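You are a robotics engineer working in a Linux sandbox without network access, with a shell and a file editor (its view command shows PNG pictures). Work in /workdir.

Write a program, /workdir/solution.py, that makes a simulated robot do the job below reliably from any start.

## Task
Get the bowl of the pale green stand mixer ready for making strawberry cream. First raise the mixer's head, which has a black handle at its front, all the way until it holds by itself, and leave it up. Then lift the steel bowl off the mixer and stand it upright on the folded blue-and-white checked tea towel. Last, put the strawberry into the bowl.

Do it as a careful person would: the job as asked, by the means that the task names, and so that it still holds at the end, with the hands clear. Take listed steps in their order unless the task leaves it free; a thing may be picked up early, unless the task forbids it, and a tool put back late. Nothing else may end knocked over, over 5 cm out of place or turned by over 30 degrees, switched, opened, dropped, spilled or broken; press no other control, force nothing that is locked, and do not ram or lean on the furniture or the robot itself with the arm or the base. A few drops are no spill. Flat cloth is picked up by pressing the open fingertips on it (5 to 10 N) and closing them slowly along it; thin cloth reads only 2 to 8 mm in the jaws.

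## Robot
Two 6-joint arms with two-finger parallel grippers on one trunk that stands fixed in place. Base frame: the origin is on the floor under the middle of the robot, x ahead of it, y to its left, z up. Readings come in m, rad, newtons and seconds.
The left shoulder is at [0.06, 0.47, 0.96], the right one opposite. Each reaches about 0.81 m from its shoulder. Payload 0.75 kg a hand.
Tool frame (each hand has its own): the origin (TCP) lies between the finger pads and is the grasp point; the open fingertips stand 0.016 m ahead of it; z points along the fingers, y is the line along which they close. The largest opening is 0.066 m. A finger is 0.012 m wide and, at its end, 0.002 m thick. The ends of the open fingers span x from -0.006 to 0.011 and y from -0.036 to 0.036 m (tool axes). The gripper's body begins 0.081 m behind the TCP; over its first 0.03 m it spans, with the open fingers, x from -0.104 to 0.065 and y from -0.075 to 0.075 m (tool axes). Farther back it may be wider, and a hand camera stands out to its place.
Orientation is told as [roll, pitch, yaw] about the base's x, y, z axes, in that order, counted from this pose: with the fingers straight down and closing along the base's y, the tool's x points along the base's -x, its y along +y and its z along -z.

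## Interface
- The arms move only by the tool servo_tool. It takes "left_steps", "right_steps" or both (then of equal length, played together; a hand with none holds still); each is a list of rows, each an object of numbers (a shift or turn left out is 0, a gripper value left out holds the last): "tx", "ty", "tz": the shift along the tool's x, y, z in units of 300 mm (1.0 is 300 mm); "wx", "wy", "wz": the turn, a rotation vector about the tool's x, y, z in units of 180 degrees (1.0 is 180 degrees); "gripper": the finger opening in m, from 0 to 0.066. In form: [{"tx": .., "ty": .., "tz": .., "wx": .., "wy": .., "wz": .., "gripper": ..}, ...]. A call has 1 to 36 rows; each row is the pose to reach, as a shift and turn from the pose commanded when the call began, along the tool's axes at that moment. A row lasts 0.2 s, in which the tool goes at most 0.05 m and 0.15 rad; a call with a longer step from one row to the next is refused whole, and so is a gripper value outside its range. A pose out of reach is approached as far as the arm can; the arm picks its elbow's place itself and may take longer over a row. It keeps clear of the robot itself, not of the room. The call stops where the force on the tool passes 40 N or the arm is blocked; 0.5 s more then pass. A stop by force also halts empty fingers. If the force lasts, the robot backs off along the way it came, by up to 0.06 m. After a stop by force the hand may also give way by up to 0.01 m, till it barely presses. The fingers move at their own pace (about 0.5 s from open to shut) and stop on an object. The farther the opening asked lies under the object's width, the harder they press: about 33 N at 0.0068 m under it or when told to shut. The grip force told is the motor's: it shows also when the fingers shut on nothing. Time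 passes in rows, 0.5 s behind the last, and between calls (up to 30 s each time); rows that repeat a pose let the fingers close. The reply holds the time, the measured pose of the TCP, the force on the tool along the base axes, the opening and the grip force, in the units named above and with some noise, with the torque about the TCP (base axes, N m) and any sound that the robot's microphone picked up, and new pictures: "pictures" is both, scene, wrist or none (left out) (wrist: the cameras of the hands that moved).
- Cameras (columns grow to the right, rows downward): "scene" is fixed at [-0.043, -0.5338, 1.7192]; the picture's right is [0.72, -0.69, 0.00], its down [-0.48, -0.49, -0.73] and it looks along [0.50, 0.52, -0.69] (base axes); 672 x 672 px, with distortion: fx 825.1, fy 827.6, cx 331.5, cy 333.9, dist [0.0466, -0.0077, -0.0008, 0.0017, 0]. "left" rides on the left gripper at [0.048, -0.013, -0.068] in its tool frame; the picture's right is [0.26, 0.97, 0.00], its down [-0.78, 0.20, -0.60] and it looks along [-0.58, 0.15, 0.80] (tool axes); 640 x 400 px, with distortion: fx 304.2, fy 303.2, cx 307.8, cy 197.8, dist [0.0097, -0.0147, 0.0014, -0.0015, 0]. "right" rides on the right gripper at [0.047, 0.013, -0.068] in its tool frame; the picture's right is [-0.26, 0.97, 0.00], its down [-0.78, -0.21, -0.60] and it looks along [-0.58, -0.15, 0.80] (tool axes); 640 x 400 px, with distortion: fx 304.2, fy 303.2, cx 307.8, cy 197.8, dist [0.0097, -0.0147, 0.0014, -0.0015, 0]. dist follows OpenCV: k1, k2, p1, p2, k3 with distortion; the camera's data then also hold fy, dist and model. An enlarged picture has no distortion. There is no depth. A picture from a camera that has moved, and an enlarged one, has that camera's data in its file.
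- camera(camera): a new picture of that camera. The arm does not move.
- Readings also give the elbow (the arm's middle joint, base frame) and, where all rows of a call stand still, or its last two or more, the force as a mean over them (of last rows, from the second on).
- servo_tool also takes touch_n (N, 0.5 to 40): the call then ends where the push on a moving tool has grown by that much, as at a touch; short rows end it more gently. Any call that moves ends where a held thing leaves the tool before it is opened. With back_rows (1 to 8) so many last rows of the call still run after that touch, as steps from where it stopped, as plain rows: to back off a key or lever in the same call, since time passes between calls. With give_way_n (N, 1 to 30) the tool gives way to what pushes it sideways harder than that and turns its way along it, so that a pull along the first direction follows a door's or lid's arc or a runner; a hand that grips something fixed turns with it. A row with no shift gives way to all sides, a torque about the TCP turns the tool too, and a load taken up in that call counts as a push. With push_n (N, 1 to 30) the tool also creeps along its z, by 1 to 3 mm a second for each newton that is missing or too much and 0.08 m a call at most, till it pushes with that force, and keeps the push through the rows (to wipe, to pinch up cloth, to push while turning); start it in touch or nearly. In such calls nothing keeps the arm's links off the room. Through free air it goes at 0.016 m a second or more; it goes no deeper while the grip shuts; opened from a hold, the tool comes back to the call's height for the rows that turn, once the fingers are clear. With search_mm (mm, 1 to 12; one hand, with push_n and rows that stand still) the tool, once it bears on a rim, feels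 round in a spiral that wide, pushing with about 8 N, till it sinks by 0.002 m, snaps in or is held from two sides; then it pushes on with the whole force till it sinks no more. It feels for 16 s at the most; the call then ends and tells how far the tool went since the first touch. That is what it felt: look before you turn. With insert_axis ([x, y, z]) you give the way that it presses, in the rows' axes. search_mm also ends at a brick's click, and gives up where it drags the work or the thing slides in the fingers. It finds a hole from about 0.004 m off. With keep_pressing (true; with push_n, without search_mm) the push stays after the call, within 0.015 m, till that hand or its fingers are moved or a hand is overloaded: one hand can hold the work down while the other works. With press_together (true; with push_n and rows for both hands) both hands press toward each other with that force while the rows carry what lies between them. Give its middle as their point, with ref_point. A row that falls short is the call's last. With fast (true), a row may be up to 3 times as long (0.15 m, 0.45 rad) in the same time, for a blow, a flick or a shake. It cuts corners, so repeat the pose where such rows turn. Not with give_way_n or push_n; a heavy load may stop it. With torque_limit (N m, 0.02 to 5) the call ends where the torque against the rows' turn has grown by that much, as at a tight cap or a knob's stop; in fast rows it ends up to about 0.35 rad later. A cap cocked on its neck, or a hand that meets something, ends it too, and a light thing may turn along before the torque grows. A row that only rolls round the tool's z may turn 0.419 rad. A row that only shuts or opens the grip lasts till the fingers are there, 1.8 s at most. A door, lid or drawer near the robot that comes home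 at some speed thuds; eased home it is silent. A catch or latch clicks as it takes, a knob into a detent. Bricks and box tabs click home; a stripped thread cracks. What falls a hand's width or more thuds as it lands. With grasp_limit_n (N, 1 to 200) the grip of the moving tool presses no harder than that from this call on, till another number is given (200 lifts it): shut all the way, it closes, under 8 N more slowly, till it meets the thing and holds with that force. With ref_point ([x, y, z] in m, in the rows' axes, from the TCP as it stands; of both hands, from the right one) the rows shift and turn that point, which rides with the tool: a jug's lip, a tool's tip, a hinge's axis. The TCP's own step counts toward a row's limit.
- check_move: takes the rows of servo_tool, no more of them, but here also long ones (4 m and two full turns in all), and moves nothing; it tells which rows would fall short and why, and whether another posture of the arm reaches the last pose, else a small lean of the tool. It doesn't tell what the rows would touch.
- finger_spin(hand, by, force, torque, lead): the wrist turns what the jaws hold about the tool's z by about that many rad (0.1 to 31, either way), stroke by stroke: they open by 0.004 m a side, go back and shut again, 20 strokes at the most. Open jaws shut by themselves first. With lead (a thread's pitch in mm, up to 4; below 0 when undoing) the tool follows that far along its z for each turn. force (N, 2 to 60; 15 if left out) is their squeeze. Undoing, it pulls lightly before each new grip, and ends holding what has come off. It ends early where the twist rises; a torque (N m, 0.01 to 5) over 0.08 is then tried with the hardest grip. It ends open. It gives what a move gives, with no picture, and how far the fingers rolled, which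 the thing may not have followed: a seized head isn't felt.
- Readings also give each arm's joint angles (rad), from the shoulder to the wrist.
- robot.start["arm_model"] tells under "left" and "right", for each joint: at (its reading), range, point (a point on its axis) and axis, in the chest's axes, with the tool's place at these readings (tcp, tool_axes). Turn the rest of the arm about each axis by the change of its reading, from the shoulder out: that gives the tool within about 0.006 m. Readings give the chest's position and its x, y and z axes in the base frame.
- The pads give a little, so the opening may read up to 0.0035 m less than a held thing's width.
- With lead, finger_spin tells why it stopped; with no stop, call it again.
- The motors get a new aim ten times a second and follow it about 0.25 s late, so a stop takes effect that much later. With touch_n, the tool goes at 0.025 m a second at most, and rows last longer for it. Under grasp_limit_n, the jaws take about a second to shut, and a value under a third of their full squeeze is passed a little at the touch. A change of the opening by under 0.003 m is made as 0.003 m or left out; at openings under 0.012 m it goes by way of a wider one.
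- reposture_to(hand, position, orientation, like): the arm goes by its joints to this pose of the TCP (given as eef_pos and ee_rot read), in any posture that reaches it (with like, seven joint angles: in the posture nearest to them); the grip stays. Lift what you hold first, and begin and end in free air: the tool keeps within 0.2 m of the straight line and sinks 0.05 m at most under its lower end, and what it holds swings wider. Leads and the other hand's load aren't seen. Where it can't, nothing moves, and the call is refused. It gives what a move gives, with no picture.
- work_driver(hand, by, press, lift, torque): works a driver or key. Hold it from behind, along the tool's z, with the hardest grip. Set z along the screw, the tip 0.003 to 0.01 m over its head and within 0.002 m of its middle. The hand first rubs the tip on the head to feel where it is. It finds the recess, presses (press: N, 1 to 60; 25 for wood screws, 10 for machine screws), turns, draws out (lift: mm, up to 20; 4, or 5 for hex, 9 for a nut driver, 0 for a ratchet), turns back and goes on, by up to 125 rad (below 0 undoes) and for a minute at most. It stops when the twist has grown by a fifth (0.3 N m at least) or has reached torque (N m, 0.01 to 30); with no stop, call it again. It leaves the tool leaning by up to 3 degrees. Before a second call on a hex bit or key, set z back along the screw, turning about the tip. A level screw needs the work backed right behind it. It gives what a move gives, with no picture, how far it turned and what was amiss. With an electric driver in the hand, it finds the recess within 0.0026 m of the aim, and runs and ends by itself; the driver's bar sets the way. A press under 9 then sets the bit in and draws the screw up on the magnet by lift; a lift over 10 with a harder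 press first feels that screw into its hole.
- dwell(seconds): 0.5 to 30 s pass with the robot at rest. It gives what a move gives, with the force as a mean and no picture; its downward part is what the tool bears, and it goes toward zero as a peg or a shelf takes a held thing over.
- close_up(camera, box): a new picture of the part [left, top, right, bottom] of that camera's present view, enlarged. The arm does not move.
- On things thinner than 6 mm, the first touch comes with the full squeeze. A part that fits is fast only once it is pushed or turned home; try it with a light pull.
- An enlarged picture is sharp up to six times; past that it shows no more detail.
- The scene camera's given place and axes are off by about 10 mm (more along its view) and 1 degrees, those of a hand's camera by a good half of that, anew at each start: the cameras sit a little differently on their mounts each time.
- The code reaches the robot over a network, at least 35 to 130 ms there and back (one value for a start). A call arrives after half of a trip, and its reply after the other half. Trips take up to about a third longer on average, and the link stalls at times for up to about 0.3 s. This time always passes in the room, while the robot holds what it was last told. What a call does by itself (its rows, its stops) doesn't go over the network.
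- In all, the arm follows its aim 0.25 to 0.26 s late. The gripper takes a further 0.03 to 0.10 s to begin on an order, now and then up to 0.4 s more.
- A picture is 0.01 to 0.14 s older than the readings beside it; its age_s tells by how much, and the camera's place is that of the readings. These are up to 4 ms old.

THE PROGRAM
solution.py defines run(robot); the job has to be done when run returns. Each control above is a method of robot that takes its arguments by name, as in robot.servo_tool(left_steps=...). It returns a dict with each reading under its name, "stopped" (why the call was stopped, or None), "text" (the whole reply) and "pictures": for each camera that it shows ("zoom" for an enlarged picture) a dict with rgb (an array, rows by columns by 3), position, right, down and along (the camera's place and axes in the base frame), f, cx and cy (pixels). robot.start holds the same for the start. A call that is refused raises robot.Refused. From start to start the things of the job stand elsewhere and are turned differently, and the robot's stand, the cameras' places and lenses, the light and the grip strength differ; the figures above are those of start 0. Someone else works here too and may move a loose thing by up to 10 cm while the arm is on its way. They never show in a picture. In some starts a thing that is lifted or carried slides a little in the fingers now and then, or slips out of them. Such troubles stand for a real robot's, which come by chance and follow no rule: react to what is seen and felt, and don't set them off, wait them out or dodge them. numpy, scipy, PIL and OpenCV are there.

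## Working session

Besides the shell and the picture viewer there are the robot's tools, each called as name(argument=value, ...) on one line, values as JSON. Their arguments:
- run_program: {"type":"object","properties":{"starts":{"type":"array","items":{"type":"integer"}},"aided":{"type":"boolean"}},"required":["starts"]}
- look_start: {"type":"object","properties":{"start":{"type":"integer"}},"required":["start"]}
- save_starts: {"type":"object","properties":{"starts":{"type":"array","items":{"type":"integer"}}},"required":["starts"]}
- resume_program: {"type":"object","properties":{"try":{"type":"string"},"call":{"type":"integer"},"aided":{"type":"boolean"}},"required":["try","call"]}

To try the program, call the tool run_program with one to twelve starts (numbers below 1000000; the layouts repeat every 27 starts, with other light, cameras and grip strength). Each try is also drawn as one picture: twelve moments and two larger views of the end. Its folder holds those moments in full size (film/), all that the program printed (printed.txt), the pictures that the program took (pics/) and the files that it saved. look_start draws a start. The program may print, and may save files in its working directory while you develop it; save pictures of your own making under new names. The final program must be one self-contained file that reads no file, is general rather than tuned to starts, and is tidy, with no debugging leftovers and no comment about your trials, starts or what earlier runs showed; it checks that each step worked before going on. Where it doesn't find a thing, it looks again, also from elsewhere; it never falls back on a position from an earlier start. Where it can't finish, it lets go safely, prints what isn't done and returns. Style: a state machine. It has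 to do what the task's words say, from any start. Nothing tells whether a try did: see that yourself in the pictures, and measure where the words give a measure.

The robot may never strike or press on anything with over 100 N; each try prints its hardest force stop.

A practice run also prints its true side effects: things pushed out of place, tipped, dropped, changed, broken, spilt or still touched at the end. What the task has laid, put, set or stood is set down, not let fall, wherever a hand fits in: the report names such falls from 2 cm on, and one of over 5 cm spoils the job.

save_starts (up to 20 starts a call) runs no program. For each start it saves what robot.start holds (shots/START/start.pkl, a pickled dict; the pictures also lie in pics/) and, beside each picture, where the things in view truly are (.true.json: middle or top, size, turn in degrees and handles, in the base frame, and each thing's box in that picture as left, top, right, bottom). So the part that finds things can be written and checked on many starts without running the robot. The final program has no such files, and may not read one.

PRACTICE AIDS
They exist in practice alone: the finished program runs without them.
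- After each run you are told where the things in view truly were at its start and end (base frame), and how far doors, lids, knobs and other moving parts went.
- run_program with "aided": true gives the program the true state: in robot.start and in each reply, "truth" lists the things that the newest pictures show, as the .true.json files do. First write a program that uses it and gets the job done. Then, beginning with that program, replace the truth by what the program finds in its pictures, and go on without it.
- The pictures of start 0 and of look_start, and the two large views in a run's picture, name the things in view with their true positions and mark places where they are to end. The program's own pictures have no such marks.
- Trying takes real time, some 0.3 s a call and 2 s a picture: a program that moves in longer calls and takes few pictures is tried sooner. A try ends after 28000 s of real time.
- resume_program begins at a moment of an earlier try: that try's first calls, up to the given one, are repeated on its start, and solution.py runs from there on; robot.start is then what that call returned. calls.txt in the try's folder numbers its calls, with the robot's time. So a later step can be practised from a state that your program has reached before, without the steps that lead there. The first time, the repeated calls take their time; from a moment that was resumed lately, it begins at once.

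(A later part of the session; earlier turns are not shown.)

```bash
cd /workdir/dev; ls -la; wc -l *.py; cat build.sh; cat a_base.py b_shapes.py
```

```text
total 240
drwxr-xr-x 2 agent agent  4096 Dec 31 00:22 .
drwxr-xr-x 8 agent agent  4096 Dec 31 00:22 ..
-rw-r--r-- 1 agent agent  4549 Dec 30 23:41 a_base.py
-rw-r--r-- 1 agent agent  1003 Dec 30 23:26 an5.py
-rw-r--r-- 1 agent agent   935 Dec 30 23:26 an5b.py
-rw-r--r-- 1 agent agent  1791 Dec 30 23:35 an8.py
-rw-r--r-- 1 agent agent  1094 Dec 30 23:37 an9.py
-rw-r--r-- 1 agent agent  3190 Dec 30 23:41 b_shapes.py
-rwxr-xr-x 1 agent agent   431 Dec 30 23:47 build.sh
-rw-r--r-- 1 agent agent 10863 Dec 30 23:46 c_view.py
-rw-r--r-- 1 agent agent  1004 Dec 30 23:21 col.py
-rw-r--r-- 1 agent agent  8139 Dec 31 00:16 d_arm.py
-rw-r--r-- 1 agent agent  1350 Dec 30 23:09 e1.py
-rw-r--r-- 1 agent agent  1346 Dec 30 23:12 e2.py
-rw-r--r-- 1 agent agent  1029 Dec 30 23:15 e3.py
-rw-r--r-- 1 agent agent  1414 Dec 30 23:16 e4.py
-rw-r--r-- 1 agent agent  1420 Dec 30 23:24 e5.py
-rw-r--r-- 1 agent agent  9463 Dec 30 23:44 e_world.py
-rw-r--r-- 1 agent agent  8905 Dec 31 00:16 f_plan.py
-rw-r--r-- 1 agent agent  9194 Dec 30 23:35 fit2.pkl
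-rw-r--r-- 1 agent agent  7447 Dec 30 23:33 fit2.py
-rw-r--r-- 1 agent agent  2854 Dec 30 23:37 fit3.py
-rw-r--r-- 1 agent agent  3490 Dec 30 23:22 fit_head.py
-rw-r--r-- 1 agent agent 10163 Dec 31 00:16 g_job.py
-rw-r--r-- 1 agent agent  1969 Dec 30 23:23 geo.py
-rw-r--r-- 1 agent agent  1016 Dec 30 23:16 grid.py
-rw-r--r-- 1 agent agent  2710 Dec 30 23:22 head0.pkl
-rw-r--r-- 1 agent agent  4623 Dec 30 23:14 kin.py
-rwxr-xr-x 1 agent agent    55 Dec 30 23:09 mk.sh
-rw-r--r-- 1 agent agent  2150 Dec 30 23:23 ov.py
-rw-r--r-- 1 agent agent   736 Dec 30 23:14 p1.py
-rw-r--r-- 1 agent agent   560 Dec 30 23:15 p2.py
-rw-r--r-- 1 agent agent   975 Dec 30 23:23 p3.py
-rw-r--r-- 1 agent agent  1511 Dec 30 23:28 t1.py
-rw-r--r-- 1 agent agent   978 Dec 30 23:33 t2.py
-rw-r--r-- 1 agent agent   770 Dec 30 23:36 t3.py
-rw-r--r-- 1 agent agent  1369 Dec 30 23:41 t4.py
-rw-r--r-- 1 agent agent   745 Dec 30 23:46 t5.py
-rw-r--r-- 1 agent agent  1580 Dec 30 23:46 util.py
-rw-r--r-- 1 agent agent  2717 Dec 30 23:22 vis.py
-rw-r--r-- 1 agent agent    13 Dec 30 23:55 x0.py
-rw-r--r-- 1 agent agent   513 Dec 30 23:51 x1.py
-rw-r--r-- 1 agent agent  1582 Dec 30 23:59 x2.py
-rw-r--r-- 1 agent agent   582 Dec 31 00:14 x3.py
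-rw-r--r-- 1 agent agent  5661 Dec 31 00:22 z_dev.py
   141 a_base.py
    16 an5.py
    18 an5b.py
    28 an8.py
    15 an9.py
    51 b_shapes.py
   204 c_view.py
    12 col.py
   179 d_arm.py
    23 e1.py
    24 e2.py
    19 e3.py
    26 e4.py
    22 e5.py
   196 e_world.py
   176 f_plan.py
    90 fit2.py
    39 fit3.py
    52 fit_head.py
   227 g_job.py
    22 geo.py
    14 grid.py
    82 kin.py
    22 ov.py
    15 p1.py
     9 p2.py
    17 p3.py
    19 t1.py
    10 t2.py
    10 t3.py
    14 t4.py
     6 t5.py
    24 util.py
    42 vis.py
     1 x0.py
    14 x1.py
    19 x2.py
    11 x3.py
    77 z_dev.py
  1986 total
#!/bin/bash
# build.sh [final] | build.sh dev [extra.py] [state.pkl first_state]
cd /workdir/dev
cat a_base.py b_shapes.py c_view.py d_arm.py e_world.py f_plan.py g_job.py > ../solution.py
if [ "$1" = dev ]; then cat z_dev.py >> ../solution.py; [ -n "$2" ] && [ "$2" != - ] && cat $2 >> ../solution.py
 if [ -n "$3" ]; then echo "RESUME='$(base64 -w0 $3)'; FIRST='$4'" >> ../solution.py; fi; fi
python -m py_compile ../solution.py
import copy
import itertools

import cv2
import numpy as np
from scipy.spatial import ConvexHull
from scipy.spatial.transform import Rotation

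# ---------------------------------------------------------------- geometry

UP = np.array([0.0, 0.0, 1.0])
FLAT = np.array([1.0, 1.0, 0.0])
DEG = np.pi / 180
norm, inv = np.linalg.norm, np.linalg.inv


def unit(v):
    return np.asarray(v, float) / norm(v)


def turn(vector):
    """Rotation matrix of a rotation vector."""
    return cv2.Rodrigues(np.asarray(vector, float))[0]


def turn_vector(matrix):
    return cv2.Rodrigues(np.ascontiguousarray(matrix))[0].ravel()


def about_y(a):
    return np.array([[np.cos(a), 0, np.sin(a)], [0, 1, 0], [-np.sin(a), 0, np.cos(a)]])


def about_z(a):
    return np.array([[np.cos(a), -np.sin(a), 0], [np.sin(a), np.cos(a), 0], [0, 0, 1]])


def heading(a):
    return np.array([np.cos(a), np.sin(a), 0.0])


def azimuth(v):
    return np.arctan2(v[1], v[0])


def tool_axes(pointing, closing):
    """Tool orientation with the fingers along `pointing`, closing as near `closing` as possible."""
    z = unit(pointing)
    y = unit(closing - z * (z @ closing))
    return np.column_stack([np.cross(y, z), y, z])


def pose(position=(0, 0, 0), axes=np.eye(3)):
    matrix = np.eye(4)
    matrix[:3, :3], matrix[:3, 3] = axes, position
    return matrix


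def placed(matrix, points):
    return np.asarray(points) @ matrix[:3, :3].T + matrix[:3, 3]


def shifted(matrix, shift):
    return pose(matrix[:3, 3] + shift, matrix[:3, :3])


def nudged(matrix, x):
    """A pose shifted by x[:3] and turned by x[3:] about its own origin."""
    return pose(matrix[:3, 3] + x[:3], turn(x[3:]) @ matrix[:3, :3])


def gap(a, b):
    """The nudge that takes pose a to pose b."""
    return np.r_[b[:3, 3] - a[:3, 3], turn_vector(b[:3, :3] @ a[:3, :3].T)]


def mirrored(points):
    return np.vstack([points, np.array(points) * [1, -1, 1]])


def ring(radius, z, count=32):
    return np.array([heading(a) * radius + UP * z for a in np.arange(count) * 2 * np.pi / count])


def lattice(xs, ys, zs, pitch):
    ticks = [np.linspace(a, b, int(np.ceil((b - a) / pitch)) + 1) for a, b in (xs, ys, zs)]
    return np.array(np.meshgrid(*ticks)).reshape(3, -1).T


class Solid:
    """The convex hull of some points."""

    def __init__(self, points):
        self.points = np.asarray(points, float)
        self.hull = ConvexHull(self.points)
        self.planes = np.unique(self.hull.equations.round(6), axis=0)

    def distance(self, points):
        """A lower bound of each point's distance; negative inside."""
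        return (points @ self.planes[:, :3].T + self.planes[:, 3]).max(-1)

    def hides(self, eye, points, margin=0.0):
        """Whether the solid, grown by margin, lies between the eye and each point."""
        start = self.planes[:, :3] @ eye + self.planes[:, 3] - margin
        slope = (points - eye) @ self.planes[:, :3].T
        t = -start / np.where(np.abs(slope) < 1e-9, 1e-9, slope)
        enter = np.where(slope < 0, t, 0).max(1)
        leave = np.where(slope >= 0, t, 1).min(1)
        return enter < leave

    def outline(self, eye, pitch):
        """Points of the silhouette, with its direction and the outward normal at each."""
        faces = self.hull.equations
        seen = faces[:, :3] @ eye + faces[:, 3] > 0
        rows = []
        for face, corner in zip(*np.nonzero(seen[:, None] & ~seen[self.hull.neighbors])):
            a, b = self.points[np.delete(self.hull.simplices[face], corner)]
            outward = faces[face, :3] + faces[self.hull.neighbors[face, corner], :3]
            count = max(1, round(norm(b - a) / pitch))
            rows += [(a + (b - a) * (k + 0.5) / count, unit(b - a), outward) for k in range(count)]
        return np.array(rows).reshape(-1, 3, 3)


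def tube_outline(path, radius, eye, pitch):
    """Like Solid.outline, for a round rod bent along a path."""
    rows = []
    for a, b in zip(path[:-1], path[1:]):
        count = max(1, round(norm(b - a) / pitch))
        for k in range(count):
            middle = a + (b - a) * (k + 0.5) / count
            across = unit(np.cross(b - a, middle - eye))
            rows += [(middle + s * radius * across, unit(b - a), s * across) for s in (1, -1)]
    return np.array(rows)


def circle_outline(middle, radius):
    """Like Solid.outline, for a circle round the z axis of a pose."""
    outward = ring(1.0, 0.0, 90) @ middle[:3, :3].T
    return np.stack([middle[:3, 3] + radius * outward, np.cross(middle[:3, 2], outward), outward], 1)


# ---------------------------------------------------------------- shapes (m)
# All work is laid out in the mixer's frame: origin on the head's hinge, x toward the handle, z up.

HEAD = mirrored([
    (-0.0307, 0.046, 0.028), (-0.026, 0.0523, 0.029), (-0.0334, 0.0584, 0.1), (-0.0335, 0.042, 0.114),
    (0.001, 0.0544, -0.003), (0.005, 0.0622, 0.0006), (-0.005, 0.0625, 0.109), (-0.021, 0.0565, 0.1156),
    (0.225, 0.0543, 0.116), (0.219, 0.062, 0.111), (0.25, 0.0555, -0.0037), (0.251, 0.0639, 0.002),
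    (0.2665, 0.059, 0.075), (0.269, 0.04, -0.0032), (0.2703, 0.0562, 0.0033), (0.2744, 0.0488, 0.0768)])
HANDLE = np.array([(x, y, 0.056) for x, y in (
    (0.277, -0.034), (0.293, -0.034), (0.299, -0.0315), (0.3015, -0.0255),
    (0.3015, 0.0255), (0.299, 0.0315), (0.293, 0.034), (0.277, 0.034))])
HANDLE_RADIUS = 0.005
HEAD_TRAVEL = 50 * DEG
BEATER = mirrored([(x, y, z) for x in (0.2, 0.21)
                   for y, z in ((0.026, -0.17), (0.055, -0.125), (0.06, -0.065), (0.01, -0.04))])
HUB = np.vstack([ring(0.048, z, 12) for z in (0, -0.024)]) + [0.205, 0, 0]
COLUMN = mirrored([(x, 0.055, z) for x in (-0.035, 0.08) for z in (-0.2, 0)])
FOOT = mirrored([(x, y - inset, z) for z, inset in ((-0.233, 0.006), (-0.215, 0), (-0.197, 0.011))
                 for x, y in ((-0.038 + inset, 0.095), (-0.008, 0.124), (0.282, 0.124), (0.312 - inset, 0.095))])
TABLE = -0.233
USUAL_TABLE_HEIGHT = 0.75

# The bowl is placed by the middle of its rim; its wall is given as (radius, height).
SEAT = np.array([0.205, 0.0, -0.042])
BOWL_WALL = np.array([(0.1, 0), (0.0985, -0.045), (0.09, -0.085), (0.072, -0.117), (0.047, -0.14), (0, -0.14)])
BOWL = np.vstack([ring(r, z, 20) for r, z in BOWL_WALL[:-1]] + [ring(0.055, -0.15, 12)])
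BOWL_RADIUS, BOWL_HEIGHT, BOWL_DEPTH = 0.0985, 0.15, 0.14
TOWEL_SIDE, TOWEL_HEIGHT = 0.158, 0.017
TOWEL = lattice((-TOWEL_SIDE / 2, TOWEL_SIDE / 2), (-TOWEL_SIDE / 2, TOWEL_SIDE / 2), (0.005, 0.01), 1)
BERRY_RADIUS, BERRY_HEIGHT = 0.017, 0.036

# The hand in its tool frame: rail, both cameras and the wrist motor; then one shut finger, and its outline.
HAND_BODY = np.vstack([lattice((-0.019, 0.019), (-0.075, 0.075), (-0.095, -0.07), 0.02),
                       lattice((0.041, 0.064), (-0.024, 0.024), (-0.09, -0.068), 0.025),
                       lattice((-0.112, -0.036), (-0.021, 0.021), (-0.133, -0.095), 0.026),
                       lattice((-0.036, 0.02), (-0.025, 0.025), (-0.22, -0.095), 0.032)])
FINGER = np.array([(x, y, z) for z, xs, ys in (
    (0.016, (-0.003, 0.009), (0, 0.002)), (0, (-0.009, 0.013), (0.0015, 0.009)),
    (-0.015, (-0.015, 0.016), (0.003, 0.016)), (-0.03, (-0.022, 0.02), (0.0045, 0.023)),
    (-0.045, (-0.027, 0.028), (0.006, 0.026)), (-0.06, (-0.02, 0.02), (0.007, 0.026))) for x in xs for y in ys])
FINGER_WEDGE = np.array([
    (-0.0013, 0, 0.016), (0.0084, 0, 0.016), (-0.003, 0.002, 0.016), (0.0084, 0.0016, 0.016),
    (-0.0279, 0.0069, -0.06), (0.025, 0.0302, -0.06), (-0.0142, 0.0369, -0.06), (0.0234, 0.0346, -0.06)])
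OPEN = 0.066


def fingers(opening, shape=FINGER):
    """The two fingers' points, one row of them for each finger."""
    return mirrored(shape + [0, opening / 2, 0]).reshape(2, -1, 3)
```

```bash
cd /workdir/dev; cat c_view.py d_arm.py
```

```text
# ---------------------------------------------------------------- pictures


def camera_pose(picture):
    return pose(picture["position"], np.column_stack([picture[k] for k in ("right", "down", "along")]))


class View:
    """A picture seen from a camera pose, with the pixels marked that the robot's own parts hide."""

    def __init__(self, picture, camera, occluders=()):
        self.camera, self.eye = camera, camera[:3, 3]
        self.focal = np.array([picture["f"], picture.get("fy", picture["f"])])
        self.centre = np.array([picture["cx"], picture["cy"]])
        self.distortion = np.array(picture.get("dist", np.zeros(5)), float)
        r, g, b = cv2.split(cv2.GaussianBlur(np.asarray(picture["rgb"], np.float32), (0, 0), 0.7))
        self.maps = {"green": 8 * (g - 0.77 * r - 0.23 * b) / (g + 25), "dark": -np.sqrt(g) / 4,
                     "blue": 1.5 * np.log((b + 20) / (r + 20)), "red": np.log((r + 15) / (np.maximum(g, b) + 15))}
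        self.gradients = {}
        self.hidden = np.zeros(g.shape, np.uint8)
        for points in occluders:
            points = points[(points - self.eye) @ camera[:3, 2] > 0.004]
            if len(points) > 2:
                cv2.fillConvexPoly(self.hidden, cv2.convexHull(self.project(points).astype(np.int32)), 1)
        self.hidden = cv2.dilate(self.hidden, np.ones((9, 9)))

    def seen_from(self, camera):
        other = copy.copy(self)
        other.camera, other.eye = camera, camera[:3, 3]
        return other

    def moved(self, x, centre):
        """The same picture, its camera shifted by x[:3] and turned by x[3:] about a centre."""
        return self.seen_from(nudged(pose(centre), x) @ shifted(self.camera, -centre))

    def project(self, points):
        local = (np.asarray(points) - self.eye) @ self.camera[:3, :3]
        x, y = np.moveaxis(local[..., :2] / np.maximum(local[..., 2:], 1e-3), -1, 0)
        k1, k2, p1, p2 = self.distortion[:4]
        r = x * x + y * y
        bent = np.stack([x * (k1 * r + k2 * r * r) + 2 * p1 * x * y + p2 * (r + 2 * x * x),
                         y * (k1 * r + k2 * r * r) + 2 * p2 * x * y + p1 * (r + 2 * y * y)], -1)
        return (np.stack([x, y], -1) + bent * (r < 2.5)[..., None]) * self.focal + self.centre

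    def rays(self, pixels):
        matrix = np.array([[self.focal[0], 0, self.centre[0]], [0, self.focal[1], self.centre[1]], [0, 0, 1]])
        flat = cv2.undistortPoints(np.asarray(pixels, float).reshape(-1, 1, 2), matrix, self.distortion)
        rays = np.insert(flat.reshape(-1, 2), 2, 1.0, axis=1) @ self.camera[:3, :3].T
        return rays / norm(rays, axis=1, keepdims=True)

    def at_height(self, pixels, z):
        rays = self.rays(pixels)
        return self.eye + rays * ((z - self.eye[2]) / np.minimum(rays[:, 2], -1e-3))[:, None]

    def shows(self, points, border=0):
        """Whether each point falls inside the picture and beside the fingers, or within a border of it."""
        u, v = self.project(points).T
        height, width = self.hidden.shape
        inside = (np.minimum(u, v) > 3 - border) & (u < width - 4 + border) & (v < height - 4 + border)
        hidden = self.hidden[np.clip(v, 0, height - 1).astype(int), np.clip(u, 0, width - 1).astype(int)]
        return inside & ((points - self.eye) @ self.camera[:3, 2] > 0.015) & ((hidden == 0) | (border > 0))

    def normals(self, rows):
        """An outline's outward normals in the picture."""
        pixels = self.project(rows[:, 0])
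        along, outward = (self.project(rows[:, 0] + 1e-4 * rows[:, k]) - pixels for k in (1, 2))
        normals = along[:, ::-1] * [1, -1]
        return normals * (np.where((outward * normals).sum(1) < 0, -1, 1) / (norm(normals, axis=1) + 1e-12))[:, None]

    def gradient(self, name, blur):
        """A map's blurred gradient, scaled so that an edge gives its contrast. Hidden pixels are left out."""
        if (name, blur) not in self.gradients:
            seen = cv2.erode(1 - self.hidden, np.ones((3, 3))).astype(np.float32)
            self.gradients[name, blur] = [
                cv2.GaussianBlur(cv2.Sobel(self.maps[name], -1, dx, 1 - dx) * seen, (0, 0), blur) * blur * 0.31
                for dx in (1, 0)]
        return self.gradients[name, blur]

    def edge_score(self, cue, pixels, normals, blur):
        """How well an outline lies on edges, for many placings of it (pixels: points, 2, placings).

        The cue names the map that is higher inside the outline; "any" takes a step in either direction.
        """
        u, v = pixels[:, 0].astype(np.float32), pixels[:, 1].astype(np.float32)

        def step(name):
            gx, gy = (cv2.remap(g, u, v, cv2.INTER_LINEAR) for g in self.gradient(name, blur))
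            return -gx * normals[:, :1] - gy * normals[:, 1:]

        contrast = np.hypot(step("dark"), step("blue")) if cue == "any" else np.maximum(step(cue), 0)
        hidden = cv2.remap(self.hidden, u, v, cv2.INTER_NEAREST, borderValue=1)
        return np.where(hidden, 0.3, firmness(0.6 * contrast)).sum(0)

    def edge_contrast(self, cue, pixels, normals, reach):
        """Contrast of an edge on each normal, for offsets from -reach to reach in half pixels."""
        half = 3 if cue == "any" else 5
        offsets = np.arange(-2 * reach - half, 2 * reach + half + 1) / 2
        u, v = np.moveaxis(pixels[:, None] + normals[:, None] * offsets[:, None], -1, 0).astype(np.float32)
        kernel = np.r_[1:half + 1, 0, -half:0][None] / (half * (half + 1) / 2)

        def step(name):
            line = cv2.remap(self.maps[name], u, v, cv2.INTER_LINEAR, borderMode=cv2.BORDER_REPLICATE)
            return cv2.filter2D(line, -1, kernel)[:, half:-half]

        contrast = 2 * np.hypot(step("dark"), step("blue")) if cue == "any" else np.maximum(step(cue), 0)
        return contrast * (cv2.remap(self.hidden, u, v, cv2.INTER_NEAREST, borderValue=1)[:, half:-half] == 0)


def firmness(contrast):
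    """How surely a step of that contrast is an edge, from 0 to 1."""
    return contrast * contrast / (contrast * contrast + 0.09)


class Fit:
    """Moves a view's camera so that known outlines fall on the picture's edges.

    outlines(view) gives {name: (cue, rows of point, direction, outward)}. The camera may move by
    spread @ z, z being about unit size, with turns taken about centre. Afterwards x is that move, view the
    moved view and found[name] the number of outline points that lie on an edge, out of tried[name].
    """

    def __init__(self, view, outlines, spread, centre):
        self.start, self.outlines, self.spread, self.centre = view, outlines, spread, centre
        self.z = np.zeros(spread.shape[1])
        self.knowledge = np.zeros((len(self.z), len(self.z)))
        self.found, self.tried = {}, {}
        chance = np.random.default_rng(0)
        reach = 130
        while reach > 9:
            reach = 0.4 * self.search(reach, chance)
        for reach in (6, 4, 3, 3):
            self.refine(reach)
        self.x = spread @ self.z
        self.view = view.moved(self.x, centre)

    def linearise(self, border):
        """For each outline: its name, cue, pixels, their outward normals and how z shifts them."""
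        view = self.start.moved(self.spread @ self.z, self.centre)
        others = [self.start.moved(self.spread @ (self.z + d), self.centre) for d in np.eye(len(self.z)) * 1e-3]
        parts = []
        for name, (cue, rows) in self.outlines(view).items():
            self.found[name] = self.tried[name] = 0
            rows = rows[view.shows(rows[:, 0], border)]
            if len(rows):
                points = rows[:, 0]
                pixels = view.project(points)
                shifts = np.stack([(v.project(points) - pixels) * 1e3 for v in others], -1)
                parts.append((name, cue, pixels, view.normals(rows), shifts))
        return parts

    def search(self, reach, chance):
        """Coarse step: samples camera moves and narrows in on those that put most outline on edges."""
        parts = self.linearise(int(reach / 2))
        if not parts:
            return 0
        shifts = np.vstack([part[4] for part in parts])
        moment = np.einsum("nak,nal->kl", shifts, shifts) / len(shifts)
        reach = min(reach, 3 * np.sqrt(np.linalg.eigvalsh(moment)[-1]))
        blur = max(1.5, reach / 10)
        mean = np.zeros(len(self.z))
        cover = inv(0.5 * np.eye(len(mean)) + moment / (0.6 * reach) ** 2)
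        for count in (2500, 800, 500, 500):
            steps = np.vstack([mean, chance.multivariate_normal(mean, cover, count)])
            score = sum(self.start.edge_score(cue, pixels[..., None] + shift @ steps.T, normals, blur)
                        for _, cue, pixels, normals, shift in parts)
            best = steps[np.argsort(0.004 * ((steps + self.z) ** 2).sum(1) - score / len(shifts))[:20]]
            mean, cover = best[0], np.atleast_2d(np.cov(best.T)) + 0.05 * cover
        self.z = self.z + mean
        return reach

    def refine(self, reach):
        """Fine step: robust least squares on the nearest edges."""
        parts = self.linearise(0)
        if not parts:
            return
        names = np.concatenate([[part[0]] * len(part[2]) for part in parts])
        contrast = np.vstack([self.start.edge_contrast(cue, pixels, normals, reach)
                              for _, cue, pixels, normals, _ in parts])
        slope = np.vstack([np.einsum("na,nak->nk", normals, shifts) for *_, normals, shifts in parts])
        offsets = np.arange(-2 * reach, 2 * reach + 1) / 2
        peak = contrast.max(1)
        near = np.abs(offsets - offsets[(contrast * (1 - 0.04 * np.abs(offsets))).argmax(1)][:, None]) <= 2
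        weight = near * np.maximum(contrast - 0.6 * peak[:, None], 0) + 1e-9
        miss, sure = weight @ offsets / weight.sum(1), firmness(peak)
        step = np.zeros(len(self.z))
        for _ in range(4):
            trust = 0.06 * sure * (sure > 0.3) / (1 + ((miss - slope @ step) / (reach / 3)) ** 2)
            self.knowledge = slope.T @ (slope * trust[:, None])
            step = np.linalg.solve(self.knowledge + np.eye(len(step)), slope.T @ (trust * miss) - self.z)
        self.z = self.z + step
        on_edge = (sure > 0.4) & (np.abs(miss - slope @ step) < 1.8)
        for name in self.found:
            self.found[name], self.tried[name] = int(on_edge[names == name].sum()), int((names == name).sum())

    def carry(self, thing):
        """Where a thing is if it has moved, and not the camera."""
        return self.start.camera @ inv(self.view.camera) @ thing

    def holds(self, name, least, share=0.5):
        """Whether enough of an outline, or with None of all of them, lies on edges."""
        names = [n for n in self.found if name in (n, None)]
        return sum(self.found[n] for n in names) >= max(least, share * sum(self.tried[n] for n in names))


# ---------------------------------------------------------------- the arms

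UPPER_ARM, FOREARM, HAND_LENGTH, ELBOW_OFFSET = 0.3059, 0.3, 0.2, 0.196
JOINT_LOW = np.array([-2.93, -1.7, 0.4, -2.93, -1.72, -2.93])
JOINT_HIGH = np.array([2.93, 1.12, 2.98, 2.93, 2.08, 2.93])
DEAD_BAND = np.array([0.003, 0.014, 0.007, 0.003, 0.005, 0.003])
SOFTNESS = np.array([1, 1, 1, 2, 2, 2])
LINK_RADIUS = 0.035


class Trouble(Exception):
    """A step did not work out."""


def linkage(q):
    """Elbow, wrist and tool pose for six joint angles, counted from the shoulder."""
    swivel = about_z(q[0])
    forearm = swivel @ about_y(q[1] + q[2])
    elbow = swivel @ about_y(q[1] + ELBOW_OFFSET)[:, 2] * UPPER_ARM
    wrist = elbow + forearm[:, 2] * FOREARM
    axes = forearm @ about_z(q[3]) @ about_y(q[4]) @ about_z(q[5])
    return elbow, wrist, pose(wrist + axes[:, 2] * HAND_LENGTH, axes)


def postures(tool):
    """The joint angles that put the tool at a pose counted from the shoulder."""
    wrist = tool[:3, 3] - tool[:3, 2] * HAND_LENGTH
    cosine = (wrist @ wrist - UPPER_ARM ** 2 - FOREARM ** 2) / (2 * UPPER_ARM * FOREARM)
    if abs(cosine) > 1:
        return []
    bend = np.arccos(cosine)
    lean = np.arctan2(norm(wrist[:2]), wrist[2]) - np.arctan2(FOREARM * np.sin(bend), UPPER_ARM + FOREARM * cosine)
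    m = (about_z(azimuth(wrist)) @ about_y(lean + bend)).T @ tool[:3, :3]
    options = [np.array([azimuth(wrist), lean - ELBOW_OFFSET, bend + ELBOW_OFFSET, azimuth(s * m[:, 2]),
                         s * np.arccos(np.clip(m[2, 2], -1, 1)), np.arctan2(s * m[2, 1], -s * m[2, 0])])
               for s in (1, -1)]
    return [q for q in options if (q > JOINT_LOW).all() and (q < JOINT_HIGH).all()]


class Arm:
    """One arm. Joint angles are the true ones and poses lie in the mixer's frame, as far as both are known."""

    def __init__(self, robot, side, estimate):
        self.robot, self.side, self.estimate = robot, side, estimate
        self.shoulder = np.add(robot.start["chest position"], robot.start["arm_model"][side]["point"][1])
        self.read(robot.start)
        self.rest = self.reading.copy()
        self.mount = inv(pose(self.shoulder) @ linkage(self.reading)[2]) @ camera_pose(robot.start["pictures"][side])
        self.calibrated = False
        self.aim = self.reading.copy()
        self.sag = np.zeros(6)
        self.load = np.zeros(6)

    def read(self, reply):
        self.reading = np.delete(reply[self.side + "_joint angles"], 2)
        if self.side == "left":
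            self.reading *= [-1, 1, 1, -1, 1, -1]
        self.opening, self.force = reply[self.side + "_width"], np.array(reply[self.side + "_wrist_force"])

    @property
    def joints(self):
        return self.reading + self.estimate[self.side]

    @property
    def root(self):
        return self.estimate.base @ pose(self.shoulder)

    @property
    def tool(self):
        return self.tool_at(self.joints)

    def tool_at(self, q):
        return self.root @ linkage(q)[2]

    def parts(self, q):
        """The tool pose and the centre line of the links."""
        elbow, wrist, tool = linkage(q)
        line = np.vstack([np.linspace(0.5 * elbow, elbow, 4), np.linspace(elbow, wrist, 8)[1:]])
        return self.root @ tool, placed(self.root, line)

    def silhouettes(self):
        """Point sets whose hulls cover the arm."""
        tool, line = self.parts(self.joints)
        box = lattice(*[(-LINK_RADIUS, LINK_RADIUS)] * 3, 1)
        return [np.vstack([line[a] + box, line[b] + box]) for a, b in ((0, 3), (3, -1))] + [
            placed(tool, HAND_BODY), placed(tool, fingers(self.opening).reshape(-1, 3))]

    def postures(self, tool):
        return postures(inv(self.root) @ tool)

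    def trace(self, tools, q):
        """Joint angles for a run of nearby poses, going on from q; None if the arm cannot follow them."""
        path = []
        for tool in tools:
            nearest = min(self.postures(tool), key=lambda option: np.abs(option - q).sum(), default=None)
            if nearest is None or np.abs(nearest - q).max() > 0.9:
                return None
            path.append(nearest)
            q = nearest
        return path

    def command(self, rows, **options):
        try:
            reply = self.robot.servo_tool(**{self.side + "_steps": rows}, **options)
        except self.robot.Refused as refusal:
            raise Trouble(f"the {self.side} arm refused a move: {refusal}")
        self.read(reply)
        return reply

    def aims_for(self, path):
        """Motor aims for a path, each joint led through its friction's dead band, and each joint's last way."""
        offset = self.estimate[self.side]
        last, turning_point = self.reading, self.reading.copy()
        slack = np.clip(self.aim - self.reading - self.sag - self.load, -DEAD_BAND, DEAD_BAND)
        way, aims = np.zeros(6), [self.aim]
        for goal in np.asarray(path) - offset:
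            for q in np.linspace(last, goal, int(np.abs(goal - last).max() / 0.02) + 2)[1:]:
                moving = (np.abs(q - turning_point) > 0.0025) | ((q - turning_point) * way > 0)
                way = np.where(moving, np.sign(q - turning_point), way)
                turning_point = np.where(moving, q, turning_point)
                aim = q + self.sag + self.load + np.where(way == 0, slack, DEAD_BAND * way)
                aims += list(np.linspace(aims[-1], aim, 5)[1:])
            last = goal
        return aims, way

    def follow(self, aims, pace):
        """Plays motor aims as rows of servo_tool; False if the move was stopped."""
        tools = [linkage(aim)[2] for aim in aims]
        steps = [np.r_[norm(gap(a, b).reshape(2, 3), axis=1) / [0.036, 0.11], np.abs(q - p) / 0.14].max()
                 for a, b, p, q in zip(tools, tools[1:], aims, aims[1:])]
        length = np.cumsum([0] + steps) / pace
        marks = np.searchsorted(length, np.linspace(0, length[-1], int(length[-1]) + 2)[1:])
        origin = tools[0]
        for first in range(0, len(marks), 36):
            part = marks[first:first + 36]
            rows = [gap(pose(), inv(origin) @ tools[mark]) / np.repeat([0.3, np.pi], 3) for mark in part]
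            reply = self.command([dict(zip(("tx", "ty", "tz", "wx", "wy", "wz"), row.tolist())) for row in rows])
            self.aim, origin = aims[part[-1]], tools[part[-1]]
            if reply["stopped"]:
                self.aim = self.reading.copy()
                return False
        return True

    def play(self, path, pace=1.0, loaded=False):
        """Moves through a list of joint angles and notes the sag, or the load; False if the move was stopped."""
        aims, way = self.aims_for(path)
        if not self.follow(aims, pace):
            return False
        lead = self.aim - self.reading - self.sag - self.load
        if np.abs(lead).max() > 0.15:
            self.aim = min(postures(linkage(self.aim)[2]), key=lambda q: np.abs(q - self.reading).sum(), default=self.aim)
            return True
        surplus = lead - np.where(way == 0, np.clip(lead, -DEAD_BAND, DEAD_BAND), DEAD_BAND * way)
        if loaded:
            self.load = self.load + surplus
        else:
            self.sag = self.sag + surplus
        return True

    def direct_load(self, direction, most):
        """Turns the lead that bears a load into one that presses in that direction only, and no longer than most."""
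        q = self.joints
        rates = np.array([(self.tool_at(q + d) - self.tool)[:3, 3] @ direction for d in np.eye(6) * 1e-4]) * 1e4
        self.load = SOFTNESS * rates * min(rates @ self.load, most - rates @ self.sag) / (rates @ (SOFTNESS * rates))

    @property
    def stretching_force(self):
        """The part of the force reading that points away from the shoulder."""
        return self.force @ unit(linkage(self.reading)[1])

    def unload(self):
        """Stops bearing on what the hand holds."""
        self.load = np.zeros(6)
        self.follow(list(np.linspace(self.aim, self.reading + self.sag, 12)), 0.4)

    def grip(self, opening, **options):
        self.command([{"gripper": opening}] * 3, **options)
```

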